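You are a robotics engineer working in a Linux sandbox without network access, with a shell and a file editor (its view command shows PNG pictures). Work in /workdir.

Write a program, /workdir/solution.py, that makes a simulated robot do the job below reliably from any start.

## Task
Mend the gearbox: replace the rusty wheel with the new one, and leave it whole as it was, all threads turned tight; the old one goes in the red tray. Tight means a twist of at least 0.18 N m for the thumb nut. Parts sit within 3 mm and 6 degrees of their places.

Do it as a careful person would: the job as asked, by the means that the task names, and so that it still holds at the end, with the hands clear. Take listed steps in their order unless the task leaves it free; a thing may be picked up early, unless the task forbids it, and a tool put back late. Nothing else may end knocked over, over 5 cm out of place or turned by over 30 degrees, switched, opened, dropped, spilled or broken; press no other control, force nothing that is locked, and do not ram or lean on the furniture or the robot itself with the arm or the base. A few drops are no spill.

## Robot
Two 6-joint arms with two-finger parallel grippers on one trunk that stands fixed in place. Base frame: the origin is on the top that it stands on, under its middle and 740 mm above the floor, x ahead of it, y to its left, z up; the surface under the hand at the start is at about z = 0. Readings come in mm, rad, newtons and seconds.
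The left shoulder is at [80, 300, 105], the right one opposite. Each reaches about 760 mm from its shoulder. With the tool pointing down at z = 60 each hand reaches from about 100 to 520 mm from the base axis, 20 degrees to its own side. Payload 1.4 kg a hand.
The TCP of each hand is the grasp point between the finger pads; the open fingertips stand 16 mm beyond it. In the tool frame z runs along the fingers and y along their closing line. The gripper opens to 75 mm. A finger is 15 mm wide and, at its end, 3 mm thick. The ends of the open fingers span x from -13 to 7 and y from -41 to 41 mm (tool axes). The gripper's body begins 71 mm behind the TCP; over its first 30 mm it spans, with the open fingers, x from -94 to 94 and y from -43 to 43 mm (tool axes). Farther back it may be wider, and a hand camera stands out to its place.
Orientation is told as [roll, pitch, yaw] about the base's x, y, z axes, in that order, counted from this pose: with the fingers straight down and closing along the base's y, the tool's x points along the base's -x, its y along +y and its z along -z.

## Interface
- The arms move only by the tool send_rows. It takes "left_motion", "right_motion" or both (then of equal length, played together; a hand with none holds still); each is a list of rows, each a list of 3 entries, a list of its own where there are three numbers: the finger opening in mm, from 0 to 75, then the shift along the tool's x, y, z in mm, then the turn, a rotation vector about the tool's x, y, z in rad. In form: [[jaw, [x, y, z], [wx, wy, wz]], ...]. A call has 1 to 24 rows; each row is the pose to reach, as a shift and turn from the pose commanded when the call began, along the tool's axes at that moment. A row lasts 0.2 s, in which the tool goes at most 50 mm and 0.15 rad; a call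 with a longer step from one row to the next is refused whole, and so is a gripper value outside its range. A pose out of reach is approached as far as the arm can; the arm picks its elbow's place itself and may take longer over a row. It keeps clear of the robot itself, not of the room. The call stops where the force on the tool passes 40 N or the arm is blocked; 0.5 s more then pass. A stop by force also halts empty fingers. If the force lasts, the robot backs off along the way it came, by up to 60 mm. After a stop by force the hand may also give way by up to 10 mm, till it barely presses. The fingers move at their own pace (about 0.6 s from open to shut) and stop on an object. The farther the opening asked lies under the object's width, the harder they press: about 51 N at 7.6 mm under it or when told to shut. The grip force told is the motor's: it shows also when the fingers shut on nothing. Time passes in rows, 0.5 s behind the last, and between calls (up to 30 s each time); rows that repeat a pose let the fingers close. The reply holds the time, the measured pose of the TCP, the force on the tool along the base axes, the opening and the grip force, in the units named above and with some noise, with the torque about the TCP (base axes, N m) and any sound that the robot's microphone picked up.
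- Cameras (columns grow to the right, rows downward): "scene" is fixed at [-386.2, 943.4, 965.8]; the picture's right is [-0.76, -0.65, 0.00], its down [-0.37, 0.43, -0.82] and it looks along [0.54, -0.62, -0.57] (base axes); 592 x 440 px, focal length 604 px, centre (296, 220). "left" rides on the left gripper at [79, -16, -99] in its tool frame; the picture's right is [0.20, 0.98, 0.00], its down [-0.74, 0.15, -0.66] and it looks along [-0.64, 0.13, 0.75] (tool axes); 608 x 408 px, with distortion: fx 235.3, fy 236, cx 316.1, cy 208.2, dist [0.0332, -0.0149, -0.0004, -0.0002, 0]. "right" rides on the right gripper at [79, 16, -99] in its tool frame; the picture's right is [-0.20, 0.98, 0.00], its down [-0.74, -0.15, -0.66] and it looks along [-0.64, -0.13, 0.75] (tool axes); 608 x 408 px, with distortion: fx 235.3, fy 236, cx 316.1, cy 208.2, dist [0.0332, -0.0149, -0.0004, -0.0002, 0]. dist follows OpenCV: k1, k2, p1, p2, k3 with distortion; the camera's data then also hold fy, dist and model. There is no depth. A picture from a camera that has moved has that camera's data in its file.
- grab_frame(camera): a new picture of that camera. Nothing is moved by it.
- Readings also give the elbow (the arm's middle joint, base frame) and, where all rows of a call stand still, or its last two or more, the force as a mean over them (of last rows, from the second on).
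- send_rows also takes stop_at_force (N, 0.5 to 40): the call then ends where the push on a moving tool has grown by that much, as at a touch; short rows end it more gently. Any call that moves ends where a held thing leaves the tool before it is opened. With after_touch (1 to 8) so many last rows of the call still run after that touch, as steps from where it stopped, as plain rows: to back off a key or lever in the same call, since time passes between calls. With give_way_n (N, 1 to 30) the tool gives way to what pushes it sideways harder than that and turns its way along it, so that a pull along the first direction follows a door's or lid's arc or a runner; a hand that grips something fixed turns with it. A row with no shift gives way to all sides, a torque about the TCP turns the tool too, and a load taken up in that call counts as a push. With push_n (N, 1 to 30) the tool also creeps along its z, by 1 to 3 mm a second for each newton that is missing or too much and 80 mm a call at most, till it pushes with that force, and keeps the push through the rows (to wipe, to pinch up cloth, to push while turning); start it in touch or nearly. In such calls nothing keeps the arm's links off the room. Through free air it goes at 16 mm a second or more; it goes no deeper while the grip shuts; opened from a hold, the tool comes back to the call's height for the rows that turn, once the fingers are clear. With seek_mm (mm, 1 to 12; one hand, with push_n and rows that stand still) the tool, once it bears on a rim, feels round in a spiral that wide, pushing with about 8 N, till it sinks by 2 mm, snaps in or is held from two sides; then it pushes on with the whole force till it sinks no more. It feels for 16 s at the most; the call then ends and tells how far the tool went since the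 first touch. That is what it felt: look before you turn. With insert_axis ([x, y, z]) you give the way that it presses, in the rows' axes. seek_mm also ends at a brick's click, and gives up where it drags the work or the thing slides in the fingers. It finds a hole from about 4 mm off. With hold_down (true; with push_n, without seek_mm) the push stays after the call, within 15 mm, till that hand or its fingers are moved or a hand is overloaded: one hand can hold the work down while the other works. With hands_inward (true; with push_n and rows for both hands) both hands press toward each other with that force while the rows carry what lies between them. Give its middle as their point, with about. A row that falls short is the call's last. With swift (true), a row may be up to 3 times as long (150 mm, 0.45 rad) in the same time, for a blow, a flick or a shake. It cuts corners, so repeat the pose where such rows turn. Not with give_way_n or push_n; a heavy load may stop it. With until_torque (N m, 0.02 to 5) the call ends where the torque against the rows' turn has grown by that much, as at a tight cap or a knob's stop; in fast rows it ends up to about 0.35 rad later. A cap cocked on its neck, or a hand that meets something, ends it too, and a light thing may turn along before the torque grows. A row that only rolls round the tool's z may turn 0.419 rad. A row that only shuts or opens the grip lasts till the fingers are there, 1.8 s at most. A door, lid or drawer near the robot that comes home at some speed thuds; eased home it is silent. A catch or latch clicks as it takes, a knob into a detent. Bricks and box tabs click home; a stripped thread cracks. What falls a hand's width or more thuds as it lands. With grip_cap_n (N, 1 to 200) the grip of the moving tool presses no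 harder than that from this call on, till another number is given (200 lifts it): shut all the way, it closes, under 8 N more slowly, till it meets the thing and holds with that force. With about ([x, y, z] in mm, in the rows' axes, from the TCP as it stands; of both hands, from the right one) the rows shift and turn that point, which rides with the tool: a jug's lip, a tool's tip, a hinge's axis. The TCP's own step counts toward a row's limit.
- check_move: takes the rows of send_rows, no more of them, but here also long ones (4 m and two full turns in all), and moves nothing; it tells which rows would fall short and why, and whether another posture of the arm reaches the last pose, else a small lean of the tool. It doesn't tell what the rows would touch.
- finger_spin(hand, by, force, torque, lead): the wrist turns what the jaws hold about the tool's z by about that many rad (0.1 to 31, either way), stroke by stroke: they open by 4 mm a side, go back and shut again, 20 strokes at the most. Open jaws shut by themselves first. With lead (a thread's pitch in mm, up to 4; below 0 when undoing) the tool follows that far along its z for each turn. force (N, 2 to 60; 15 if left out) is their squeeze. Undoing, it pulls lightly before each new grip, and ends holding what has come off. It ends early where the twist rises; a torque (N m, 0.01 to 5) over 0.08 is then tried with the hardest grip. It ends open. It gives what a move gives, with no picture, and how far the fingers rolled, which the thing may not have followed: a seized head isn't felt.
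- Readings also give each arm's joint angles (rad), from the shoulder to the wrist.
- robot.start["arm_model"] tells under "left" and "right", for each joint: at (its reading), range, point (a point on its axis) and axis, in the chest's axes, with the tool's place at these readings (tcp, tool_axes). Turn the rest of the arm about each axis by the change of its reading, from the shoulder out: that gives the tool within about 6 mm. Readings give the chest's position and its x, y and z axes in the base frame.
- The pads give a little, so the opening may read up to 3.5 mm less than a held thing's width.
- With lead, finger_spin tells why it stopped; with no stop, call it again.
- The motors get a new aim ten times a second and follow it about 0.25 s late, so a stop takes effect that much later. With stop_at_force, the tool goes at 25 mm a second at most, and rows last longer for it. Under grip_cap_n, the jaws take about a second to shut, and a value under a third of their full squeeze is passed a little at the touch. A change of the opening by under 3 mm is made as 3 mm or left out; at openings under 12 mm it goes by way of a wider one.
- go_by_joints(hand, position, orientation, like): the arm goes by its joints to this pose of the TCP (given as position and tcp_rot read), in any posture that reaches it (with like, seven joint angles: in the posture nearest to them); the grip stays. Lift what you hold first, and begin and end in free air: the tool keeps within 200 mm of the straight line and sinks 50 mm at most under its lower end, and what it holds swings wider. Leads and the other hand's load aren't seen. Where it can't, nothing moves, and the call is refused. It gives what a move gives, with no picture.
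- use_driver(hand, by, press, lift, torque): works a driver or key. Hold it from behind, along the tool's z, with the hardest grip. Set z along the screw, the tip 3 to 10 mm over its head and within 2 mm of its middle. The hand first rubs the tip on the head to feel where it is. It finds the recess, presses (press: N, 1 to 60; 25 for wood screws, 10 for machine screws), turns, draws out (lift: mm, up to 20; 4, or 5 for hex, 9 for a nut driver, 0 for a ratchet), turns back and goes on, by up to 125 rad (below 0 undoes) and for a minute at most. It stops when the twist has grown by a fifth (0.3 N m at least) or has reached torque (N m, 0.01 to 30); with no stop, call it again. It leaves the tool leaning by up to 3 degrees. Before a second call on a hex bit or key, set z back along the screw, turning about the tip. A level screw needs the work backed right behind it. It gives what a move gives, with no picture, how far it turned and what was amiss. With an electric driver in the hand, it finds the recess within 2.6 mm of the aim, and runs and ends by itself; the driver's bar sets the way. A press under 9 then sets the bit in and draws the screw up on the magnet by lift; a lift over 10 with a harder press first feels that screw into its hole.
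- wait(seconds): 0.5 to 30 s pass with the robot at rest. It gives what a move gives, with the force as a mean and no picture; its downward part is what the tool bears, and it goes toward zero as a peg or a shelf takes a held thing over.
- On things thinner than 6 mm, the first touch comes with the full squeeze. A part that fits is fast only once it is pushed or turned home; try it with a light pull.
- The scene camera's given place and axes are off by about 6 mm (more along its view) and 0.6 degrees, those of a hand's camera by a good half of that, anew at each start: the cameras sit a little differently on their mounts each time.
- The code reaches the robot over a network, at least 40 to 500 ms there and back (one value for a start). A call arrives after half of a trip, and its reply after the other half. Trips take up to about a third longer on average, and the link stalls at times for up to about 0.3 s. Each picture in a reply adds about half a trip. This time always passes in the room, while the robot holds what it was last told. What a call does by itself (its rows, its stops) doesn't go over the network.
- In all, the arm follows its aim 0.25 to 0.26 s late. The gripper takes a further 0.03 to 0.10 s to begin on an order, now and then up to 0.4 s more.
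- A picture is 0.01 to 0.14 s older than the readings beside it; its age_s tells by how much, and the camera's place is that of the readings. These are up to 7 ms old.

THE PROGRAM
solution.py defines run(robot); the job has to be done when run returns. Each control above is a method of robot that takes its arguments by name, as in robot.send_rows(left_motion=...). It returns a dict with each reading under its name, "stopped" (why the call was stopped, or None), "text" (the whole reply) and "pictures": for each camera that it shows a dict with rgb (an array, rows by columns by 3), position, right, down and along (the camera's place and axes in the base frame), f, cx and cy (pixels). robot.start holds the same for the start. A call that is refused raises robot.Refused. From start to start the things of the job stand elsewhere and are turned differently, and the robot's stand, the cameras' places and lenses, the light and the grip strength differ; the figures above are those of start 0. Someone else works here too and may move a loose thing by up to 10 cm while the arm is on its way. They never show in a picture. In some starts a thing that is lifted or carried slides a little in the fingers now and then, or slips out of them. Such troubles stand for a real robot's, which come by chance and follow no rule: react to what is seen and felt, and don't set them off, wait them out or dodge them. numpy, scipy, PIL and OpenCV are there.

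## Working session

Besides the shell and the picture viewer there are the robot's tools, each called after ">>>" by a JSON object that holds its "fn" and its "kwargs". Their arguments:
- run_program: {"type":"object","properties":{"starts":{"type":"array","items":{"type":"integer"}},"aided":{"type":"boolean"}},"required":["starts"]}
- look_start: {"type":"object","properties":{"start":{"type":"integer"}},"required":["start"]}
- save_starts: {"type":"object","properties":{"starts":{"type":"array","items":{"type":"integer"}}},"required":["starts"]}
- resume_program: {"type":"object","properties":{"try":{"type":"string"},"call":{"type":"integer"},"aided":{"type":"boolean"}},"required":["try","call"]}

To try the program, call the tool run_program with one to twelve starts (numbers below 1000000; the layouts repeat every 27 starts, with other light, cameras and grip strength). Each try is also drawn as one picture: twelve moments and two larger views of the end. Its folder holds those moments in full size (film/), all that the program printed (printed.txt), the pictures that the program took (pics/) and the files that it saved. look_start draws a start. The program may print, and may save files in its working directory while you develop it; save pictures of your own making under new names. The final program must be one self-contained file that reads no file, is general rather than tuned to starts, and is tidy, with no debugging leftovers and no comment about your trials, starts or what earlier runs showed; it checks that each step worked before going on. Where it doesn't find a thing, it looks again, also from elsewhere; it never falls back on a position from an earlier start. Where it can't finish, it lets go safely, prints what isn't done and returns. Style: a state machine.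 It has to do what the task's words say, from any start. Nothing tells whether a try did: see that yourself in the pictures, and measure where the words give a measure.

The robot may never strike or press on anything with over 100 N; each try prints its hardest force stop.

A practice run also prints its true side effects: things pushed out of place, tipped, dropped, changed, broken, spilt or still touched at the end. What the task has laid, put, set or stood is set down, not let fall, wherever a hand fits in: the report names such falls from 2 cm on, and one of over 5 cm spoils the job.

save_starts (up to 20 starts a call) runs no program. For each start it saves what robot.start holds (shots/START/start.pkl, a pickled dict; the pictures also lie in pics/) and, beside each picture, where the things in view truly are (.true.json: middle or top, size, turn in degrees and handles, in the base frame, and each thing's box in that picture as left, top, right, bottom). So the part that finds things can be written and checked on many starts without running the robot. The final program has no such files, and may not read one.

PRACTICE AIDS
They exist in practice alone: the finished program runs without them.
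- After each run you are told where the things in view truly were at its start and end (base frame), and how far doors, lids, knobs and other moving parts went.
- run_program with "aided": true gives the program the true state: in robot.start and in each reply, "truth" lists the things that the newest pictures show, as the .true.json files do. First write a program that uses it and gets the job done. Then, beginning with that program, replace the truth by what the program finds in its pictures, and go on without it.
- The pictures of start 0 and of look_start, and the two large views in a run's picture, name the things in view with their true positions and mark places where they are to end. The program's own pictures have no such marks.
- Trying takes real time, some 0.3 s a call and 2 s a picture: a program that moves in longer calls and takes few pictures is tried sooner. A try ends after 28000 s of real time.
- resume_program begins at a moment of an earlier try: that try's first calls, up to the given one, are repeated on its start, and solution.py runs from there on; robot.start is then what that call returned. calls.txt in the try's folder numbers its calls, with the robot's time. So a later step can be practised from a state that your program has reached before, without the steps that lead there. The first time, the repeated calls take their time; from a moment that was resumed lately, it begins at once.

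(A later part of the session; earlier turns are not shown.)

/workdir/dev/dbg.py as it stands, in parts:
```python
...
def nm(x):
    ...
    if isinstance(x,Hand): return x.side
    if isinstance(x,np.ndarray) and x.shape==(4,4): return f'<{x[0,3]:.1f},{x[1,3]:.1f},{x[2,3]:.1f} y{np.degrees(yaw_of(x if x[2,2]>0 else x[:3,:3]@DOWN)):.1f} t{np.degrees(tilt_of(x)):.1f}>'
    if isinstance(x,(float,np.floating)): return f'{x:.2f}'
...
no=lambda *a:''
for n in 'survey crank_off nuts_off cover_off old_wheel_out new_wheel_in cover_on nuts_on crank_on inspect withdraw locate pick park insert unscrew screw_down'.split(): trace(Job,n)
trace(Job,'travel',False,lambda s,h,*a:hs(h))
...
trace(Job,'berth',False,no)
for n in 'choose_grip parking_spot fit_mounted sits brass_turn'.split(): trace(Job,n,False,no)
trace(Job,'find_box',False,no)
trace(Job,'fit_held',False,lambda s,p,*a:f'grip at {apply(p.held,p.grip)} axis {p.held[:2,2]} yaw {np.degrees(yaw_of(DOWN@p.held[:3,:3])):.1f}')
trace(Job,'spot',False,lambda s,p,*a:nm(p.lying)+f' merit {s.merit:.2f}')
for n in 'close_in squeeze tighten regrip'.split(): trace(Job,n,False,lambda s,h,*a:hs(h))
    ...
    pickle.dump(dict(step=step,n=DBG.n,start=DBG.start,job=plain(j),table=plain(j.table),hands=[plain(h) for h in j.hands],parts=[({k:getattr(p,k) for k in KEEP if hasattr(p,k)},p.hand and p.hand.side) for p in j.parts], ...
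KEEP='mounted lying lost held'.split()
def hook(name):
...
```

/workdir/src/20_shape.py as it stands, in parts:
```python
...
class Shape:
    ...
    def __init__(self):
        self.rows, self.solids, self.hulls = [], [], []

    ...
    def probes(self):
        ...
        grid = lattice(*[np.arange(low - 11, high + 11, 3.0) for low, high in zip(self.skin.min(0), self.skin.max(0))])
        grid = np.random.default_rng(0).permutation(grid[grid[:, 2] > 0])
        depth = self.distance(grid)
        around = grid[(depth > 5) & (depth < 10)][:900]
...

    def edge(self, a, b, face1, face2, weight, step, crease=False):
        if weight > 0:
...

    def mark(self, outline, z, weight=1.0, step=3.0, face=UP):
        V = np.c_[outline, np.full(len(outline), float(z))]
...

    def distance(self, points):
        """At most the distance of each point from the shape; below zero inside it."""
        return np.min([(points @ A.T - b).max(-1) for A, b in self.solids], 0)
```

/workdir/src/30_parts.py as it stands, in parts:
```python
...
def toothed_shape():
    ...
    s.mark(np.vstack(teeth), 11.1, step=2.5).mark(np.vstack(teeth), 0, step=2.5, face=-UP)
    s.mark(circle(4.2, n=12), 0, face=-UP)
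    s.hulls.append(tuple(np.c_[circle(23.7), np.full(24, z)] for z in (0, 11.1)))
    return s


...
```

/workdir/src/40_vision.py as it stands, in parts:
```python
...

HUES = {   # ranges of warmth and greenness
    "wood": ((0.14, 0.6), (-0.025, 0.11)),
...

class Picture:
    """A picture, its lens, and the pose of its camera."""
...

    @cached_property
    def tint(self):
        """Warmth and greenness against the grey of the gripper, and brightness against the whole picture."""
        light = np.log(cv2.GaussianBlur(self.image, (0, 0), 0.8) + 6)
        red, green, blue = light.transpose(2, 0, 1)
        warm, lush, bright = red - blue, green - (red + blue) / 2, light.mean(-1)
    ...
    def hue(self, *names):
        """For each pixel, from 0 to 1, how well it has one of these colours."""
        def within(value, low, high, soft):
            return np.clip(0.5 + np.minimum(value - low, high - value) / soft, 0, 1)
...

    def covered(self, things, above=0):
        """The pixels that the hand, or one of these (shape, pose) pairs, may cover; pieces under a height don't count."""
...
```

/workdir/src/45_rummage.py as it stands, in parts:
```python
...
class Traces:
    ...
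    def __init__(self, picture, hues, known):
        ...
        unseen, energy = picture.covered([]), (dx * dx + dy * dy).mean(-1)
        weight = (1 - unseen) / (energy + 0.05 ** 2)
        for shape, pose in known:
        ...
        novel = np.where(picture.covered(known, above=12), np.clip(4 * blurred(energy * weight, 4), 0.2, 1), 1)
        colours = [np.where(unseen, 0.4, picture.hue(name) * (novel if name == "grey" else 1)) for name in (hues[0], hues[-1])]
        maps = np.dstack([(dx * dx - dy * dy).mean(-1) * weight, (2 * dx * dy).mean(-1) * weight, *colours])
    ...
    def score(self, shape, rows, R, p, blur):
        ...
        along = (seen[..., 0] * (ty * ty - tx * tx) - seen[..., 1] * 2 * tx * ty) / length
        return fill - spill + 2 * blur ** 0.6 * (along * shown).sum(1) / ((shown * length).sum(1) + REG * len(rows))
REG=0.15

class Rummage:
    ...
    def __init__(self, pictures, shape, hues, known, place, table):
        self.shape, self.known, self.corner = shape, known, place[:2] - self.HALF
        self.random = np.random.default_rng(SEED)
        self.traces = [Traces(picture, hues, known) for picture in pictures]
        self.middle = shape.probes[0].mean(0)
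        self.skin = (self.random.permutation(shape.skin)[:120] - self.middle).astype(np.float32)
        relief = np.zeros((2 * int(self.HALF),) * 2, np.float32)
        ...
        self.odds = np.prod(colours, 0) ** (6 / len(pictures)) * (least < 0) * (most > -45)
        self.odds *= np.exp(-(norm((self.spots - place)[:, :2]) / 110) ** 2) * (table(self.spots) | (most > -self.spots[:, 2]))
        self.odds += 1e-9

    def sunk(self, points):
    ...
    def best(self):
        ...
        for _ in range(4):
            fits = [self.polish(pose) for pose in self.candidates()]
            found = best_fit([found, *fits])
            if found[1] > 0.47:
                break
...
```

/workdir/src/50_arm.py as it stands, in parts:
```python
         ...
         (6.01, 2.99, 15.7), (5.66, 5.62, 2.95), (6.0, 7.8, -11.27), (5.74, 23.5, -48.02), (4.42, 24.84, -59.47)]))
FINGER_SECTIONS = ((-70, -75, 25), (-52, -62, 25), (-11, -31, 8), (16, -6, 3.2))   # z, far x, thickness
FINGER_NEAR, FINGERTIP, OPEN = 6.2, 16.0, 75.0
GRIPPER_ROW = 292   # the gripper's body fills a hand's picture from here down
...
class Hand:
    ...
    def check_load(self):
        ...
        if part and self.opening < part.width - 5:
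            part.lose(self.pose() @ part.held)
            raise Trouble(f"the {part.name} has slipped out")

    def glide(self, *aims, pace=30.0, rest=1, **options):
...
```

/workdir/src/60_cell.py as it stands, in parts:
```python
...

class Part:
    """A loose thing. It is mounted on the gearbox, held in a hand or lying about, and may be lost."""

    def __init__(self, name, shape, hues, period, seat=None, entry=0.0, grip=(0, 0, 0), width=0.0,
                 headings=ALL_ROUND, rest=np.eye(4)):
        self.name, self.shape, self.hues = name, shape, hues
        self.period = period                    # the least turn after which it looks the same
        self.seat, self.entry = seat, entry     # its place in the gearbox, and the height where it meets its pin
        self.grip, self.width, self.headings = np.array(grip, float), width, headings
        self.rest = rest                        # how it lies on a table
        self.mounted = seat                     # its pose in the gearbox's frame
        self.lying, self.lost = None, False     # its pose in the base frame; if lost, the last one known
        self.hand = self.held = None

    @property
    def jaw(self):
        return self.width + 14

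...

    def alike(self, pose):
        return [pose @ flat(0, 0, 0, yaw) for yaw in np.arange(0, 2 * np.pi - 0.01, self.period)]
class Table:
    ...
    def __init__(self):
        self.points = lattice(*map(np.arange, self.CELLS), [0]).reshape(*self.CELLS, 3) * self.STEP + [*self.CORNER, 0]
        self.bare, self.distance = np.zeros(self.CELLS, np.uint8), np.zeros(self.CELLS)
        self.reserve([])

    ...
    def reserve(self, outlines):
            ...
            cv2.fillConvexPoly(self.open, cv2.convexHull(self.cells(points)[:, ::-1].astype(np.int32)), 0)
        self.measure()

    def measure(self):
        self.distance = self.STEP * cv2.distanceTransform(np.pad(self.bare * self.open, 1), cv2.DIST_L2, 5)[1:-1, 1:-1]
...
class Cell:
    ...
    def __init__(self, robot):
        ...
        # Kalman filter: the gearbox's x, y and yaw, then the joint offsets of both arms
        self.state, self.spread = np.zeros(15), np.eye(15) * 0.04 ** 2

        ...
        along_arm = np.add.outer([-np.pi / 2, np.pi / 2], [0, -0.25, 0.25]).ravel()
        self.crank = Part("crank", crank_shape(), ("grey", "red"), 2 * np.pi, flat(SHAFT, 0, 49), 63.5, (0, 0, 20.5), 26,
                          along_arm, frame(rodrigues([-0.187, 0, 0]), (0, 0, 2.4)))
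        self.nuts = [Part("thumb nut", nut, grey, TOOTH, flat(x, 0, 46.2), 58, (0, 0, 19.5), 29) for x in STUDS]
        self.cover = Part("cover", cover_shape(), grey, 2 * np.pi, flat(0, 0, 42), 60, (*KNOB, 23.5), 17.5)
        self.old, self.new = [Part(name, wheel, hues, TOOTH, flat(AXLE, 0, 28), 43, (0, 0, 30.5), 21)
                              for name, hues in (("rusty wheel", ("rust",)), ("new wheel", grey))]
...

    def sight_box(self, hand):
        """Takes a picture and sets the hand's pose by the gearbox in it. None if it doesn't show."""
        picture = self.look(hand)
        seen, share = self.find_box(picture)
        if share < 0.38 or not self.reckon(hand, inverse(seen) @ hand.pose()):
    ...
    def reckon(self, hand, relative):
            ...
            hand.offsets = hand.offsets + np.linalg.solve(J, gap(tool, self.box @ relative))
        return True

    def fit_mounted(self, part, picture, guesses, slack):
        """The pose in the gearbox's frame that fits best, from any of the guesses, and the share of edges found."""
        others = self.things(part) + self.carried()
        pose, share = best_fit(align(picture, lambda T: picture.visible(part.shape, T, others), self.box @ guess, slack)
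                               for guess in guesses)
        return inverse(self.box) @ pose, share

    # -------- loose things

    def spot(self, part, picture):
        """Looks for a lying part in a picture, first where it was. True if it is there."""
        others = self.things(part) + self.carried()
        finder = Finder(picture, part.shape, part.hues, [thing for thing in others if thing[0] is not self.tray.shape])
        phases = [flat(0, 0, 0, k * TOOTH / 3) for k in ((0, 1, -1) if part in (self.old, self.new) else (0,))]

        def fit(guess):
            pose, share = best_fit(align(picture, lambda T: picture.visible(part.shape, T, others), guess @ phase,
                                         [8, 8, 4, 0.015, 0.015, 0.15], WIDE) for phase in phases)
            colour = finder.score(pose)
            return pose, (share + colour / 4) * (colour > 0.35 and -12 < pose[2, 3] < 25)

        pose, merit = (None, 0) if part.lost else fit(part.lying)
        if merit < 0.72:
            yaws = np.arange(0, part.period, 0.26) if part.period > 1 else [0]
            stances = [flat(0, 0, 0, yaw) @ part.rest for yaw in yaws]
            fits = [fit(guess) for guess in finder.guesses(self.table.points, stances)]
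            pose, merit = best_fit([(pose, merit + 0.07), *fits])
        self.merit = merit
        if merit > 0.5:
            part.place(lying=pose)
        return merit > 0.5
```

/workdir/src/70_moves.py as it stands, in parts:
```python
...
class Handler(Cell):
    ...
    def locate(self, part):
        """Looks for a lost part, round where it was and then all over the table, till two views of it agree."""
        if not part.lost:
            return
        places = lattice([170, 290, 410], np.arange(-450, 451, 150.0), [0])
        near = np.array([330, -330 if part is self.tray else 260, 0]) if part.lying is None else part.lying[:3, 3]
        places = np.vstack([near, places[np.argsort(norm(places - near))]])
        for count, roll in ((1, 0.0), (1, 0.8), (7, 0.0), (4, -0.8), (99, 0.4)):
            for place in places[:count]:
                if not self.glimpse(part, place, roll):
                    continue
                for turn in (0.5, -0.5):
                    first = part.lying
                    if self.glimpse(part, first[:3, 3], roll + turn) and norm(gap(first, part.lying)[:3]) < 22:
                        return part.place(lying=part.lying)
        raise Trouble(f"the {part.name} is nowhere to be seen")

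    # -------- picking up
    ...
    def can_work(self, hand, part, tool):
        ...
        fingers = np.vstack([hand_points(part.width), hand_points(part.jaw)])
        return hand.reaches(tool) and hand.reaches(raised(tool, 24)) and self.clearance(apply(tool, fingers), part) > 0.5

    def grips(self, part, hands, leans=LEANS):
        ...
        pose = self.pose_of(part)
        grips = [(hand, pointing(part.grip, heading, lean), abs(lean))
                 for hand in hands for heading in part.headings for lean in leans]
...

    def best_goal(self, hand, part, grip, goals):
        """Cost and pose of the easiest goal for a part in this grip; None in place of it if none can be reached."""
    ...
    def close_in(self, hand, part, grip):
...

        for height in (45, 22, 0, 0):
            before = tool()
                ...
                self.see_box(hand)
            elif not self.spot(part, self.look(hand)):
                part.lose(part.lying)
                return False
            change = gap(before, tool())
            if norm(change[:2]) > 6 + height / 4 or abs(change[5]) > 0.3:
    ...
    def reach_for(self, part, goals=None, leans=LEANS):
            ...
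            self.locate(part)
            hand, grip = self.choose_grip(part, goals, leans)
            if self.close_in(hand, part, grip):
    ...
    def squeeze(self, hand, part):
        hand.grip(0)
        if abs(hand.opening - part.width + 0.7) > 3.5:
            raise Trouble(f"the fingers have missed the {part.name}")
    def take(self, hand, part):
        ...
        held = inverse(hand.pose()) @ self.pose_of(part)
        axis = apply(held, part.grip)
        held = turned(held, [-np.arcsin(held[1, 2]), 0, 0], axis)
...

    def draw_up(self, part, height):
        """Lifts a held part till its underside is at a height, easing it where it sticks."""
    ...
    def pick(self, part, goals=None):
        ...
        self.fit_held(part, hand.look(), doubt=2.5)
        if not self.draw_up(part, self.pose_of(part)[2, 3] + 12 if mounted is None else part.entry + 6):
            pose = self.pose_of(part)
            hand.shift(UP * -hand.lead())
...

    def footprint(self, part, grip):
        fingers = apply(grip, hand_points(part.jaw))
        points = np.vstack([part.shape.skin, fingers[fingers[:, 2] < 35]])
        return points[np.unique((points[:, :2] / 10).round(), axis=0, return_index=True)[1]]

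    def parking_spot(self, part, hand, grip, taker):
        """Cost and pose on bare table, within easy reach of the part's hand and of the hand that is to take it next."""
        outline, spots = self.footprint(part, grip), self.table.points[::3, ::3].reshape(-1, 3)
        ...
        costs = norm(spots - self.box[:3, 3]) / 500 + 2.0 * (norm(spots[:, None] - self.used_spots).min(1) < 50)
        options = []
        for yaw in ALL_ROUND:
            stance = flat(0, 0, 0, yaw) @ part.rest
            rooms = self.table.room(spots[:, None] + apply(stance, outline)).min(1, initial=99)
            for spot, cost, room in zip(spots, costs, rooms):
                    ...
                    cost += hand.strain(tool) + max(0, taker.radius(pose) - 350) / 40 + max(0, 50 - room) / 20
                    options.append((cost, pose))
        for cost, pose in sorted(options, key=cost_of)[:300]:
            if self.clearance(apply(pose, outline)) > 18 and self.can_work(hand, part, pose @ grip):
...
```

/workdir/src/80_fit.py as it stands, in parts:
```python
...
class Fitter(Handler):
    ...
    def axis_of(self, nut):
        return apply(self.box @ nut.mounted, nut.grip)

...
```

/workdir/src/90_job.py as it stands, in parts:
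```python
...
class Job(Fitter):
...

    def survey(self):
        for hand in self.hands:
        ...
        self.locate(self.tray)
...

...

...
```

```bash
cd /workdir && cat > /tmp/t.py <<'E'
exec(open('/workdir/dev/dlab.py').read()); exec(open('/workdir/dev/rum.py').read())
C={c['id']:c for c in cases('024')}
ims=[]
for id in ('0cr0','13ne5'):
    c=C[id]; K=known_of(c); S=SH[c['name']]; P=c['pics'][:3]
    r=Rummage(P,S,HU.get(c['name'],('grey',)),K,c['near'][:3,3],once(c)); p0,tilt=truth_of(c)[0]
    rows=r.random.permutation(S.table)[:220].astype(np.float32)
    R=Rotation.random(200000,random_state=0).as_matrix(); R=R[abs(np.degrees(np.arccos(R[:,2,2]))-tilt)<(4 if tilt>20 else 9)][:8000]
    p=p0-R@MID[c['name']]+r.random.normal(0,.7,(len(R),3))
    s=np.mean([t.score(S,rows,R,p,1.8) for t in r.traces],0)
    T,sh=best_fit(r.polish(frame(R[i],p[i])) for i in np.argsort(-s)[:10])
    print(id,np.round(err(c,T)),sh,[np.mean([t.score(S,rows,T[None,:3,:3],T[None,:3,3],b) for t in r.traces]).round(2) for b in r.BLURS], r.sunk(apply(T,S.skin)[None]).round(1).T)
    for p in P: ims.append(show(p,S,T,2 if 'ne' in id else 1.3,55 if 'ne' in id else 85,rad=10,label=id))
for id in ('3th1','0th2'):
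    c=C[id]; K=known_of(c); S=SH[c['name']]; P=c['pics'][:3]
    r=Rummage(P,S,HU.get(c['name'],('grey',)),K,c['near'][:3,3],once(c)); T,sh=r.best()
    rows=r.random.permutation(S.table)[:220].astype(np.float32)
    print(id,np.round(err(c,T)),sh,[np.mean([t.score(S,rows,T[None,:3,:3],T[None,:3,3],b) for t in r.traces]).round(2) for b in r.BLURS], r.sunk(apply(T,S.skin)[None]).round(1).T)
    for p in P: ims.append(show(p,S,T,2,55,rad=10,label=id))
tile(ims,6)
E
python3 /tmp/t.py
```

```text
0cr0 [ 2. -0. 55.] 0.4777292222973366 [np.float32(0.82), np.float32(0.88), np.float32(0.89)] [[-1.  11.5]]
13ne5 [ 1. -1.  9.] 0.6621024329518628 [np.float32(0.66), np.float32(0.79), np.float32(0.88)] [[-8.4 14.7]]
3th1 [282. 102.   0.] 0.5037228799876252 [np.float32(0.74), np.float32(0.82), np.float32(0.88)] [[3. 3.]]
0th2 [ 74. 111.   0.] 0.41139831104430397 [np.float32(0.82), np.float32(0.89), np.float32(0.91)] [[-1.9 -1.9]]
```

View /tmp/g.png

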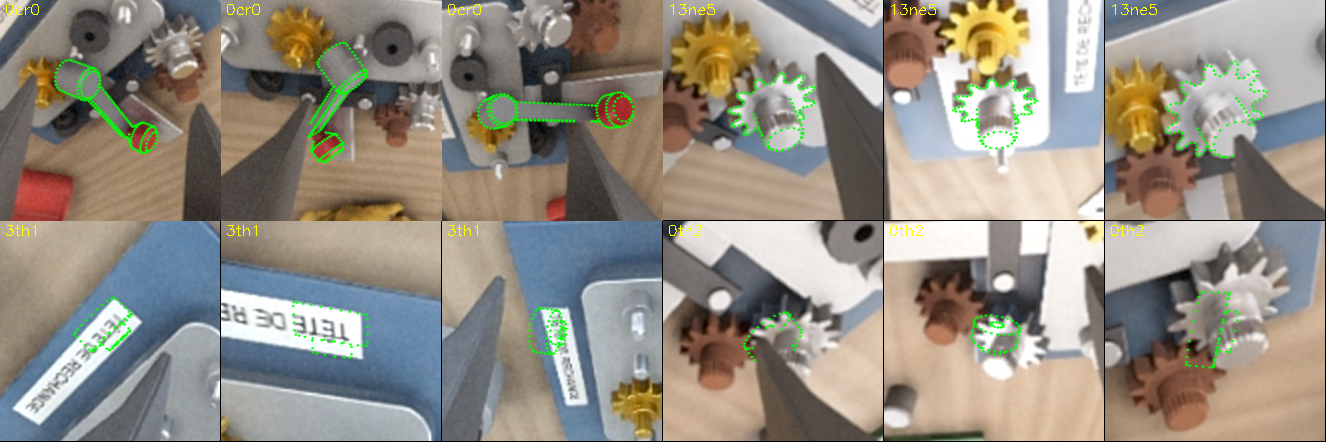

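```bash
cd /workdir && cat > /tmp/t.py <<'E'
exec(open('/workdir/dev/dlab.py').read()); exec(open('/workdir/dev/rum.py').read())
out={}
for c in cases('024'):
    if not c['pics']: continue
    K=known_of(c); S=SH[c['name']]; P=c['pics'][:3]
    r=Rummage(P,S,HU.get(c['name'],('grey',)),K,c['near'][:3,3],once(c)); TT=truth_of(c)
    if len(TT)>1:
        prev=out.get(c['id'][:-1]+'1'); other=[q['lying'][:3,3] for q in c['extra']['parts'] if q['name']=='thumb nut' and not q['lost']]
        ref=prev[1] if c['id'][-1]=='2' and prev else other[0]
        TT=[max(TT,key=lambda t:norm(t[0]-ref))]
    p0,tilt=TT[0]
    if c['id']=='3co3': tilt=0
    rows=r.random.permutation(S.table)[:220].astype(np.float32)
    R=Rotation.random(200000,random_state=0).as_matrix(); R=R[abs(np.degrees(np.arccos(R[:,2,2]))-tilt)<(4 if 20<tilt<160 else 9)][:5000]
    p=p0-R@MID[c['name']]+r.random.normal(0,.7,(len(R),3))
    s=np.mean([t.score(S,rows,R,p,1.8) for t in r.traces],0)
    T,sh=best_fit(r.polish(frame(R[i],p[i])) for i in np.argsort(-s)[:10]); out[c['id']]=(T,p0)
    b=[np.percentile(p.sample(p.project(apply(T,S.probes[0]))[None],p.tint[2].astype(np.float32)),[50,90]).round(2).tolist() for p in P]
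    print(c['id'],np.round(err(c,T)),round(sh,2),np.round(b,2).tolist() if 'th' in c['id'] or 'ne' in c['id'] else '')
pickle.dump(out,open('/workdir/dev/true_drops.pkl','wb'))
B=[]
for d in glob.glob('/workdir/runs/02[03]_*'):
    for f in sorted(glob.glob(d+'/look_*.pkl'))[::4]:
        p=load_look(f)
        for q in p.D['extra']['parts']:
            if q['name']=='thumb nut' and q['lying'] is not None and not q['lost']:
                X=apply(q['lying'],SH['thumb nut'].probes[0])
                if p.sees(X,known_of(dict(extra=p.D['extra']))[:2]).all() and norm(X[0]-p.camera[:3,3])<280: B.append(np.median(p.sample(p.project(X)[None],p.tint[2].astype(np.float32))))
print(len(B),np.percentile(B,[1,10,50,90,97,100]))
E
python3 /tmp/t.py
```

```text
0ne5 [ 1.  0. 25.] 0.66 [[0.12, 0.33], [0.17, 0.38], [0.15, 0.29]]
0th1 [1. 1. 0.] 0.72 [[-0.09, 0.02], [-0.39, -0.29], [-0.51, -0.46]]
0th2 [ 1. -1. 90.] 0.38 [[-0.72, -0.33], [-0.47, -0.13], [-1.14, -0.73]]
0cr0 [ 2. -0. 55.] 0.48 
0co3 [0. 1. 0.] 0.78 
1ru4 [  1.  -1. 122.] 0.47 
1ne5 [  1.   2. 123.] 0.52 [[0.19, 0.48], [0.26, 0.61], [0.01, 0.23]]
1th1 [ 1.  0. 90.] 0.57 [[-0.97, -0.31], [-1.15, -0.39], [-0.45, -0.17]]
1th2 [  2.  -5. 180.] 0.5 [[-0.76, -0.46], [-0.46, -0.28], [-1.11, -0.77]]
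1cr0 [  2.  -0. 133.] 0.55 
3ru4 [ 1.  0. 29.] 0.52 
3ne5 [ 2.  0. 15.] 0.72 [[0.15, 0.38], [0.13, 0.37], [0.15, 0.34]]
3th1 [ 2.  2. 90.] 0.0 [[0.23, 0.27], [-0.6, 0.13], [-0.28, -0.28]]
3th2 [  2.  -5. 180.] 0.59 [[-1.22, -0.99]]
3cr0 [  2.  -1. 180.] 0.62 
3co3 [  3. -22.  23.] 0.62 
9ru4 [ 1. -0. 19.] 0.52 
13ru4 [0. 0. 7.] 0.62 
13ne5 [ 1. -1.  9.] 0.66 [[0.27, 0.56], [0.18, 0.54], [0.27, 0.38]]
13th1 [ 1.  3. 39.] 0.54 [[-0.87, -0.78], [-0.72, -0.32], [-0.82, -0.54]]
13th2 [ 1. -1. 90.] 0.45 [[-0.8, -0.59], [-0.68, -0.45], [-1.4, -0.73]]
13cr0 [ 2. -1. 26.] 0.48 
13co3 [ 2.  1. 14.] 0.79 
19ru4 [  2.   1. 123.] 0.5 
19ne5 [ 1. -0. 22.] 0.62 [[0.27, 0.51], [0.16, 0.4], [0.14, 0.43]]
19th1 [2. 3. 0.] 0.54 [[-0.78, -0.6], [-0.76, -0.47], [-1.12, -1.04]]
19th2 [  2.  -4. 180.] 0.48 [[-0.48, -0.36]]
19cr0 [ 2. -0. 60.] 0.45 
19co3 [ 1.  0. 19.] 0.75 
98 [-1.24 -1.12 -0.8  -0.35 -0.24 -0.1 ]
```

```bash
cd /workdir && python3 - <<'E'
exec(open('/workdir/dev/ed.py').read())
R='/workdir/src/45_rummage.py'
between(V,"HUES = {","class Picture",'''HUES = {   # ranges of warmth, greenness and brightness
    "wood": ((0.14, 0.6), (-0.025, 0.11), (-9, 9)),
    "grey": ((-0.25, 0.14), (-0.07, 0.07), (-9, 9)),
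    "dark": ((-0.25, 0.14), (-0.07, 0.07), (-9, 0.05)),
    "rust": ((0.45, 1.1), (-0.16, -0.015), (-9, 9)),
    "red": ((0.45, 9), (-9, -0.16), (-9, 9)),
}


''')
between(V,"        def within(value","    def covered",'''        def within(limits):
            return np.prod([np.clip(0.5 + np.minimum(value - low, high - value) / soft, 0, 1)
                            for value, (low, high), soft in zip(self.tint, limits, (0.08, 0.03, 0.3))], 0)
        return np.max([within(HUES[name]) for name in names], 0)

''')
sub(R,'(novel if name == "grey" else 1)','(1 if name in ("rust", "red") else novel)')
sub(R,'0.05 ** 2','SAT ** 2'); sub(R,'2 * blur ** 0.6','WE * blur ** 0.6'); sub(R,'REG=0.15','REG,SAT,WE,WS=0.15,0.05,2,1'); sub(R,'fill - spill','fill - WS*spill')
sub(C,'Part("thumb nut", nut, grey,','Part("thumb nut", nut, ("dark",),')
sub('/workdir/dev/rum.py',"HU={","HU={'thumb nut':('dark',),")
E
cat > dev/rum2.py <<'E'
exec(open('/workdir/dev/dlab.py').read()); exec(open('/workdir/dev/rum.py').read())
from multiprocessing import Pool
cv2.setNumThreads(1)
TR=pickle.load(open('/workdir/dev/true_drops.pkl','rb')); C=[]; prev=[]
for c in cases('024'):
    if c['id'] not in TR: continue
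    prev=[q for q in prev if q['dir']==c['dir']]
    c['K']=known_of(c)+[(SH[q['name']],c['extra']['box']@inverse(q['extra']['box'])@TR[q['id']][0]) for q in prev]; prev.append(c); c['once']=once(c)
    if len(c['pics'])>1 and c['id']!='3th1': C.append(c)
def one(a):
    i,seed,cfg=a; exec(cfg,globals()); globals()['SEED']=seed
    c=C[i]; S=SH[c['name']]; T0=TR[c['id']][0]
    r=Rummage(c['pics'][:3],S,HU.get(c['name'],('grey',)),c['K'],c['near'][:3,3],c['once'])
    T,sh=best_fit(r.polish(T) for T in r.candidates())
    ok=norm(gap(T,T0)[:3])<6 and T[:3,2]@T0[:3,2]>0.96 and (c['name'] not in('crank','cover') or T[:3,1]@T0[:3,1]>0.96)
    return ok,sh
for cfg in sys.argv[1:]:
    t0=time.time(); J=[(i,s,cfg) for s in (0,1) for i in range(len(C))]
    with Pool(2) as pool: out=pool.map(one,J,1)
    print(cfg,f'{time.time()-t0:.0f}s',sum(o for o,_ in out),'of',len(out),'min true',round(min(s for o,s in out if o),2),[f"{C[j[0]]['id']}:{s:.2f}" for j,(o,s) in zip(J,out) if not o],flush=True)
E
OMP_NUM_THREADS=1 python3 dev/rum2.py "WE=2" "WE=4" "WE=4;SAT=0.03"
```

```text
WE=2 148s 42 of 50 min true 0.35 ['0cr0:0.25', '1th1:0.59', '13ne5:0.36', '13th1:0.31', '0cr0:0.29', '1ne5:0.32', '13ne5:0.35', '13th1:0.30']
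WE=4 147s 45 of 50 min true 0.35 ['1ne5:0.33', '1th1:0.58', '13th1:0.28', '1ne5:0.31', '13th1:0.26']
WE=4;SAT=0.03 143s 45 of 50 min true 0.37 ['1ne5:0.33', '13th1:0.26', '1ne5:0.32', '1th1:0.58', '13th1:0.25']
```

```bash
cd /workdir && cp -r src bak/src_024 && python3 - <<'E'
exec(open('/workdir/dev/ed.py').read())
R='/workdir/src/45_rummage.py'
# ---- rummage
sub(R,'SAT ** 2','0.04 ** 2'); sub(R,'WE * blur ** 0.6','4 * blur ** 0.6'); sub(R,'REG=0.15,0.05,2,1' if 0 else 'REG,SAT,WE,WS=0.15,0.05,2,1\n','\n'); sub(R,'WS*spill','spill'); sub(R,'REG * len','0.15 * len')
sub(R,'\n\nSEED=0\n','\n'); sub(R,'default_rng(SEED)','default_rng(0)')
sub(R,"        self.middle = shape.probes[0].mean(0)\n",""); sub(R,"self.middle","self.shape.middle",0)
sub(R,"""        self.odds *= np.exp(-(norm((self.spots - place)[:, :2]) / 110) ** 2) * (table(self.spots) | (most > -self.spots[:, 2]))
        self.odds += 1e-9
""","""        away = norm((self.spots - place)[:, :2])
        possible = table.was_bare(self.spots) | (most > -self.spots[:, 2]) | (away < 50)
        self.odds = self.odds * np.exp(-(away / 110) ** 2) * possible + 1e-9
""")
sub(R,"""            fits = [self.polish(pose) for pose in self.candidates()]
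            found = best_fit([found, *fits])
""","""            poses = self.candidates()
            poses.append(turned(poses[0], np.pi * poses[0][:3, 1], apply(poses[0], self.shape.middle)))
            found = best_fit([found, *map(self.polish, poses)])
""")
sub(R,"apply(fits[0][0], self.shape.middle)","apply(poses[0], self.shape.middle)")
# ---- shapes
sub(SHP,"self.rows, self.solids, self.hulls = [], [], []","self.rows, self.solids, self.hulls, self.guards = [], [], [], []")
sub(SHP,"""    def edge(self, a""","""    @cached_property
    def middle(self):
        return self.probes[0].mean(0)

    def edge(self, a""")
sub(SHP,"depth = self.distance(grid)","depth = self.distance(grid, guarded=False)")
sub(SHP,"""    def mark(self""","""    def guard(self, outline, z0, z1):
        \"\"\"Adds room that the shape fills only in part: to be kept out of, but it hides nothing.\"\"\"
        room = Shape().block(outline, z0, z1)
        self.hulls += room.hulls
        self.guards += room.solids
        return self

    def mark(self""")
sub(SHP,"def distance(self, points):","def distance(self, points, guarded=True):")
sub(SHP,"for A, b in self.solids], 0)","for A, b in self.solids + self.guards * guarded], 0)")
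sub(P,"""    s.mark(circle(4.2, n=12), 0, face=-UP)
    s.hulls.append(tuple(np.c_[circle(23.7), np.full(24, z)] for z in (0, 11.1)))
    return s
""","""    return s.mark(circle(4.2, n=12), 0, face=-UP).guard(circle(23.7), 0, 11.1)
""")
# ---- arm
sub(A,"FINGER_SECTIONS = ((-70, -75, 25), (-52, -62, 25), (-11, -31, 8), (16, -6, 3.2))   # z, far x, thickness",
"FINGER_SECTIONS = ((-70, -75, 25), (-52, -62, 25), (-31, -46, 16), (-11, -31, 8), (3, -18, 5.5), (16, -6, 3.2))   # z, far x, thickness")
sub(A,"FINGER_NEAR, FINGERTIP, OPEN = 6.2, 16.0, 75.0","FINGER_NEAR, OPEN = 6.2, 75.0\nPAD = 8.0           # the middle of the pads lies this far beyond the TCP")
sub(A,"""            part.lose(self.pose() @ part.held)
""","""            part.lose(self.pose() @ part.held)
            part.fallen = True
""")
# ---- cell
between(C,"class Part:","    @property\n    def jaw",'''class Part:
    """A loose thing. It is mounted on the gearbox, held in a hand or lying about, and may be lost."""

    def __init__(self, name, shape, hues, period, seat=None, entry=0.0, pinches=(), width=0.0,
                 headings=ALL_ROUND, rest=np.eye(4)):
        self.name, self.shape, self.hues = name, shape, hues
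        self.period = period                    # the least turn after which it looks the same
        self.seat, self.entry = seat, entry     # its place in the gearbox, and the height where it meets its pin
        self.pinches = np.array(pinches, float)  # the middles of its round pieces; the first is the one to hold
        self.width, self.headings = width, headings
        self.rest = rest                        # how it lies on a table
        self.mounted = seat                     # its pose in the gearbox's frame
        self.lying, self.lost = None, False     # its pose in the base frame; if lost, the last one known
        self.fallen = False                     # it may lie any way up, and on other things
        self.hand = self.held = None

''')
sub(C,'''    def alike(self, pose):''','''    def grip(self, heading, lean, piece=0):
        """A tool's pose in the part's frame."""
        return pointing(self.pinches[piece], heading, lean) @ flat(0, 0, -PAD)

    def stance(self, grip):
        """How it meets a table in this grip: as nearly at rest as it can with the hand clear of the table."""
        T, hand = self.rest, apply(grip, hand_points(self.jaw))
        while (down := (T @ grip)[:3, 2])[2] > -0.85 and apply(T, hand)[:, 2].min() < 0:
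            T = turned(T, 0.03 * unit(np.cross(down, -UP)), T[:3, 3])
            T = raised(T, -apply(T, self.shape.skin)[:, 2].min())
        return T

    def askew(self, pose):
        """The angle by which a pose is tipped from lying at rest."""
        return np.arccos(np.clip(pose[2, :3] @ self.rest[2, :3], -1, 1))

    def alike(self, pose):''')
sub(C,"""        self.bare, self.distance = np.zeros(self.CELLS, np.uint8), np.zeros(self.CELLS)
""","""        self.bare, self.ever = np.zeros((2, *self.CELLS), np.uint8)
""")
sub(C,"""> 0.5
        self.measure()
""","""> 0.5
        self.ever |= cv2.dilate(self.bare, np.ones((3, 3)))
        self.measure()

    def was_bare(self, points):
        return self.ever[tuple(self.cells(points).T)] > 0
""")
sub(C,"63.5, (0, 0, 20.5), 26,\n                          along_arm,","63.5,\n                          [(0, 0, 12.5), (0, 97.2, 42.6)], 26, along_arm,")
sub(C,"(0, 0, 19.5), 29","[(0, 0, 11.5)], 29"); sub(C,"(*KNOB, 23.5), 17.5","[(*KNOB, 15.5)], 17.5"); sub(C,"(0, 0, 30.5), 21","[(0, 0, 22.5)], 21")
sub(C,'''    def sight_box(self, hand):
        """Takes a picture and sets the hand's pose by the gearbox in it. None if it doesn't show."""
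        picture = self.look(hand)
''','''    def sight_box(self, hand, picture=None):
        """Sets the hand's pose by the gearbox in a new picture, and returns that. None if it doesn't show."""
        picture = picture or self.look(hand)
''')
sub(C,'''True if it is there."""
        others''','''How well it shows, or 0."""
        others''')
sub(C,"""        self.merit = merit
        if merit > 0.5:
            part.place(lying=pose)
        return merit > 0.5
""","""        if merit < 0.5:
            return 0.0
        part.place(lying=pose)
        return merit

    def look_about(self, hand):
        \"\"\"A picture, whose place is set by the gearbox if that shows.\"\"\"
        picture = self.look(hand)
        return self.sight_box(hand, picture) or picture

    def follow(self, part, hand):
        \"\"\"Looks whether a lying part is where it was, and brings its pose up to date.\"\"\"
        if not part.fallen:
            return self.spot(part, self.look(hand))
        picture, others = self.look_about(hand), self.things(part)
        part.lying, share = best_fit(align(picture, lambda T: picture.visible(part.shape, T, others), part.lying,
                                           [1.5] * 3 + [0.03] * 3, stages) for stages in (FINE, WIDE))
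        return share > 0.2
""")
# ---- moves
sub(M,'''        if not part.lost:
            return
        places = lattice([170, 290, 410], np.arange(-450, 451, 150.0), [0])
        near = np.array([330, -330 if part is self.tray else 260, 0]) if part.lying is None else part.lying[:3, 3]
        places = np.vstack([near, places[np.argsort(norm(places - near))]])
''','''        if not part.lost:
            return
        last = flat(330, -330 if part is self.tray else 260) if part.lying is None else part.lying
        near = apply(last, part.shape.middle) * [1, 1, 0]
        places = lattice([170, 290, 410], np.arange(-450, 451, 150.0), [0])
        places = np.vstack([near, places[np.argsort(norm(places - near))]])
        if (self.find_fallen if part.fallen else self.find_standing)(part, places):
            return part.place(lying=part.lying)
        part.lose(last)
        part.fallen = part is not self.tray and not part.fallen
        raise Trouble(f"the {part.name} is nowhere to be seen")

    def find_standing(self, part, places):
''')
sub(M,'''                        return part.place(lying=part.lying)
        raise Trouble(f"the {part.name} is nowhere to be seen")
''','''                        return True
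        return False

    def views_round(self, place, turn):
        """Up to three pictures of a place, from different sides."""
        pictures = []
        for hand in sorted(self.hands, key=lambda hand: norm(place[:2] - hand.chain.foot)):
            if hand.pose()[2, 3] < 140:
                hand.move(hand.leaned(raised(hand.pose(), 145 - hand.pose()[2, 3])))
            for roll in turn + np.array([0.8, 0.0, -0.8, -1.4, 1.4]):
                if len(pictures) < 3 and self.view(hand, place * [1, 1, 0] + 20 * UP, roll):
                    pictures.append(self.look_about(hand))
        return pictures

    def find_fallen(self, part, places):
        for place in places:
            before = None
            for turn in (0.0, 0.4, -0.4):
                pictures = self.views_round(place, turn)
                if len(pictures) < 2:
                    continue
                pose, share = Rummage(pictures, part.shape, part.hues, self.things(part), place, self.table).best()
                if share < 0.3:
                    break
                middle = apply(pose, part.shape.middle)
                again = before is not None and norm(gap(before, pose)[:3]) < 8
                if again or (share > 0.45 and norm((middle - place)[:2]) < 70):
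                    part.lying = pose
                    return True
                place, before = middle, pose
        return False
''')
sub(M,"        return hand.reaches(tool) and hand.reaches(raised(tool, 24)) and self.clearance(apply(tool, fingers), part) > 0.5",
"        return hand.reaches(tool) and hand.reaches(raised(tool, 24)) and self.clearance(apply(tool, fingers), part) > 0.5")
sub(M,"pointing(part.grip, heading, lean), abs(lean))","part.grip(heading, lean), abs(lean))")
sub(M,'''    def best_goal(self''','''    def rescue_grip(self, part):
        """The hand and grip by which a fallen part can be stood most nearly as it should."""
        fingers, options = np.vstack([hand_points(part.width + 5), hand_points(part.jaw)]), []
        for piece in range(len(part.pinches)):
            for heading, lean in lattice(ALL_ROUND, np.arange(-45, 45) * 0.07):
                grip = part.grip(heading, lean, piece)
                tool = part.lying @ grip
                if tool[2, 2] > -0.55 or apply(tool, fingers)[:, 2].min() < 0:
                    continue
                if part.shape.distance(apply(grip, fingers)).min() > 0.5:
                    stance = part.stance(grip)
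                    cost = 8 * part.askew(stance) + apply(stance, part.shape.middle)[2] / 5 + 3 * abs(lean)
                    cost += 3 * abs(tool[2, 1]) + piece + max(0, 5 - self.clearance(apply(tool, fingers), part)) / 2
                    options += [(cost + hand.strain(tool), hand, grip) for hand in self.hands]
        for _, hand, grip in sorted(options, key=cost_of):
            if self.can_work(hand, part, part.lying @ grip):
                return hand, grip
        part.lose(part.lying)
        raise Trouble(f"no hand can take the {part.name} as it lies")

    def best_goal(self''')
between(M,"        for height in (45, 22, 0, 0):","            change = gap",'''        def above(height):
            across = tool()[:3, 1]
            return shifted(tool(), height * unit(UP - across * across[2]))

        for height in (45, 22, 0, 0):
            before = tool()
            if height == 45:
                self.travel(hand, above(height), part.jaw)
            elif norm(gap(hand.pose(), above(height))[:3]) > 3:
                hand.move(above(height), pace=12)
            if height < 45:
                hand.settle(above(height), *((1.5, 3.0, 0.03) if height else ()))
            if part.mounted is not None:
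                self.see_box(hand)
            elif not self.follow(part, hand):
                part.lose(part.lying)
                return False
''')
sub(M,"hand, grip = self.choose_grip(part, goals, leans)","hand, grip = self.rescue_grip(part) if part.fallen else self.choose_grip(part, goals, leans)")
sub(M,"if abs(hand.opening - part.width + 0.7) > 3.5:","if not -4.2 < hand.opening - part.width < (4.5 if part.fallen else 2.8):")
between(M,"        axis = apply(held, part.grip)","    def draw_up",'''        pinch, axis = min(apply(held, part.pinches), key=norm), held[:3, 2]
        held = turned(held, np.cross(axis, unit(axis * [1, 0, 1])), pinch)
        part.place(hand=hand, held=shifted(held, [0, -pinch[1], 0]))

''')
sub(M,"""        if not self.draw_up(part, self.pose_of(part)[2, 3] + 12 if mounted is None else part.entry + 6):
""","""        lift = 25 if part.fallen else 12
        if not self.draw_up(part, self.pose_of(part)[2, 3] + lift if mounted is None else part.entry + 6):
""")
between(M,"    def footprint(","    def parking_spot",'''    def footprint(self, part, grip):
        """Points of the part's frame that need bare table under them, to set it down in this grip."""
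        stance, fingers = part.stance(grip), apply(grip, hand_points(part.jaw))
        points = np.vstack([part.shape.skin, fingers[apply(stance, fingers)[:, 2] < 35]])
        return points[np.unique((apply(stance, points)[:, :2] / 10).round(), axis=0, return_index=True)[1]]

''')
sub(M,"""        options = []
        for yaw in ALL_ROUND:
            stance = flat(0, 0, 0, yaw) @ part.rest
""","""        options, rest = [], part.stance(grip)
        on_edge = part.askew(rest) > 0.7   # it will be taken from the far side next, so the wrist leans sideways
        for yaw in ALL_ROUND:
            stance = flat(0, 0, 0, yaw) @ rest
""")
sub(M,"""                    options.append((cost, pose))
        for cost, pose in sorted(options, key=cost_of)[:300]:""","""                    options.append((cost + 4 * on_edge * abs(np.cos(hand.roll(tool))), pose))
        for cost, pose in sorted(options, key=cost_of)[:600]:""")
sub(M,"        if not self.spot(part, self.look(hand)):\n            part.lose(part.lying)\n        return True","        if part.fallen or not self.spot(part, self.look(hand)):\n            part.lose(part.lying)\n        return True")
sub(F,"        return apply(self.box @ nut.mounted, nut.grip)","        return apply(self.box @ nut.mounted, nut.pinches[0] + PAD * UP)")
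# ---- job
between(J,"    def survey(self):","    def put_aside",'''    def survey(self):
        hints = {part: [(part.lying, 0.0)] for part in (self.tray, self.new) if part.lost}
        for hand in self.hands:
            if not hand.calibrated:
                if not hand.find_camera():
                    self.retire(hand)
                    hand.find_camera()
                self.locate_box(hand)
            self.locate_box(hand)
            for outward, radius in ((-0.75, 205), (-0.2, 260), (0.35, 205)):
                self.overlook(hand, outward, radius)
                picture = self.look(hand)
                for part, seen in hints.items():
                    if best_fit(seen)[1] < 0.8:
                        merit = self.spot(part, picture)
                        seen.append((part.lying, merit))
                        part.lose(best_fit(seen)[0])
        self.locate(self.tray)
        self.locate(self.new)
        return Step.CRANK_OFF

''')
sub(J,"return (abs(apply(inverse(self.tray.lying), part.lying[:3, 3])) < (55, 40, 12)).all()","return (abs(apply(inverse(self.tray.lying) @ part.lying, part.shape.middle)) < (55, 40, 28)).all()")
between(J,"    def recover(self):","    def work(self",'''    def is_settled(self, part):
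        """Has a fallen part come to rest where it may stay: on its own pin, in the tray if it is scrap, or upright and free?"""
        pose = inverse(self.box) @ part.lying
        off = gap(min(part.alike(part.seat), key=lambda T: norm(gap(T, pose)[3:])), pose)
        if norm(off[:2]) < 2.5 and norm(off[3:5]) < 0.2 and abs(off[5]) < 0.4 and pose[2, 3] < part.entry - 1:
            part.place(mounted=flat(*part.seat[:2, 3], max(pose[2, 3], part.seat[2, 3]), yaw_of(pose)))
            part.fallen = False
        elif part.askew(pose) < 0.15 and pose[2, 3] < 12 and self.clearance(apply(part.lying, part.shape.skin), part) > 12:
            part.fallen = False
        return not part.fallen or (part is self.old and self.in_tray(part))

    def retrieve(self, part):
        """Stands a fallen part on the table. One that lies far from upright is turned in several goes."""
        for _ in range(6):
            if not part.hand:
                self.locate(part)
                if self.is_settled(part):
                    return
                self.pick(part)
            self.park(part)
        raise Trouble(f"the {part.name} doesn't stay upright")

    def unclench(self):
        """Frees every hand that carries nothing from what it may be gripping."""
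        for hand in self.hands:
            if not hand.load and hand.jaw == 0:
                hand.grip(min(OPEN, hand.opening + 14))

    def withdraw(self):
        """Sets down what is held, and takes the hands out of the way."""
        for hand in self.hands:
            try:
                self.unclench()
                if hand.load:
                    self.park(hand.load)
                self.retire(hand)
            except Trouble as trouble:
                print(f"The {hand.side} hand is not clear: {trouble}.")

''')
sub(J,"""                self.recover()
                step =""","""                self.unclench()
                for part in self.parts:
                    if part.fallen:
                        self.retrieve(part)
                step =""")
sub(J,"failures[step] < 5","failures[step] < 6")
# ---- dbg
sub(D,"nm(p.lying)+f' merit {s.merit:.2f}')","nm(p.lying))\ntrace(Job,'follow',False,lambda s,p,*a:nm(p.lying))\ntrace(Job,'is_settled',False,lambda s,p,*a:nm(s.pose_of(p))+f' askew {p.askew(s.pose_of(p)):.2f}')\ntrace(Rummage,'best',False,no)")
sub(D,"withdraw locate pick","withdraw retrieve pick"); sub(D,"'choose_grip parking_spot","'choose_grip rescue_grip parking_spot")
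sub(D,"apply(p.held,p.grip)","apply(p.held,p.pinches[0])"); sub(D,"'mounted lying lost held'","'mounted lying lost held fallen'")
sub(D,"t{np.degrees(tilt_of(x)):.1f}>'","t{np.degrees(tilt_of(x)):.1f}{\"\" if x[2,2]>0 else \"v\"}>'")
E
grep -n "FINGERTIP\|\.grip\b" src/*.py | grep -v "hand.grip(" ; cat > dev/slip.py <<'E'

# forced slips: once for each chosen (part, direction), during a carry
PLAN=None; STOP_AFTER=None
_hop=Handler.hop
def hop(self,hand,goal,jaw=None):
    part=hand.load
    if PLAN and part and not part.fallen:
        key=('nut' if 'nut' in part.name else part.name.split()[0])+('+' if norm((goal[:2,3]-self.box[:2,3]))<110 else '-')
        if key in PLAN and norm(gap(hand.pose(),goal)[:2])>60:
            PLAN.remove(key); glide=hand.glide
            def g(*aims,**k):
                rows=[]
                for start, aim in zip([hand.aim, *aims], aims):
                    way = gap(start, aim); n = int(np.ceil(max(norm(way[:3]) / 30, norm(way[3:]) / 0.14, 1e-3)))
                    rows += [nudged(start, way * i / n) for i in range(1, n + 1)]
                d=np.array([norm((r[:2,3]-self.box[:2,3])) for r in rows]); seat=(self.box@part.seat)[:2,3]
                ok=[i for i in range(1,min(len(rows),22)) if norm(rows[i][:2,3]-seat)<REACH] or [min(len(rows)-1,5)]
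                k=int(RND.choice(ok)); say('FORCED SLIP',key,k,'of',len(rows),rows[k][:3,3].round())
                hand.load=None
                hand.play(rows[:k+2],([0]*k+[part.width+14]*2)[:len(rows[:k+2])]); hand.load=part
                hand.grip(0)
            hand.glide=g
            try: _hop(self,hand,goal,jaw)
            finally: del hand.glide
            return
    _hop(self,hand,goal,jaw)
Handler.hop=hop
REACH=130
_run=run
def run(robot):
    global RND,PLAN
    RND=np.random.default_rng(int(abs(robot.start['left_position'][0]*1000+robot.start['right_position'][2]*10)))
    PLAN=list(plan()); _run(robot)
def plan(): return ['crank-','nut-','nut-','cover-','rusty-','new+']
def stop(self): return Step.DONE
Job.cover_on=stop
E
sh dev/mk.sh dev/slip.py; OMP_NUM_THREADS=1 python3 - <<'E'
exec(open('/workdir/dev/dlab.py').read())
import time
TR=pickle.load(open('/workdir/dev/true_drops.pkl','rb'))
for c in cases('024'):
    if c['id'] not in TR or c['id']=='3th1': continue
    S=pickle.load(open(sorted(glob.glob(c['dir']+'/state_*.pkl'))[0],'rb'))
    class Rb: start=S['start']
    j=Job(Rb); E=c['extra']; j.box=E['box']
    for p,q in zip(j.parts,E['parts']): p.mounted,p.lying,p.lost=q['mounted'],q['lying'],q['lost']
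    j.table.bare[:]=np.unpackbits(E['bare'])[:101*241].reshape(101,241); j.table.measure()
    part=j.parts[c['part']]; part.place(lying=TR[c['id']][0]); part.fallen=True; t0=time.time()
    try:
        h,g=j.rescue_grip(part); t1=time.time(); tool=part.lying@g; cost,pose=j.parking_spot(part,h,g,h)
        print(c['id'],f'askew {part.askew(part.lying):.2f} {h.side} tilt {tilt_of(tool):.2f} side {tool[2,1]:.2f} lean {np.arccos(-g[2,2]):.2f} left {part.askew(part.stance(g)):.2f} clear {j.clearance(apply(tool,hand_points(part.jaw)),part):.1f} tcp {g[:3,3].round()} park',None if pose is None else (pose[:3,3].round(),round(h.roll(pose@g),2)),f'{t1-t0:.1f}+{time.time()-t1:.1f}s')
    except Trouble as t: print(c['id'],t,part.lying[:3,3].round())
E
```

```text
src/70_moves.py:179:        grips = [(hand, part.grip(heading, lean), abs(lean))
src/70_moves.py:200:                grip = part.grip(heading, lean, piece)Traceback (most recent call last):
  File "<stdin>", line 4, in <module>
  File "<string>", line 10, in cases
  File "<string>", line 5, in load_look
  File "core", line 688, in finger_shape
  File "core", line 187, in loft
IndexError: tuple index out of range
```

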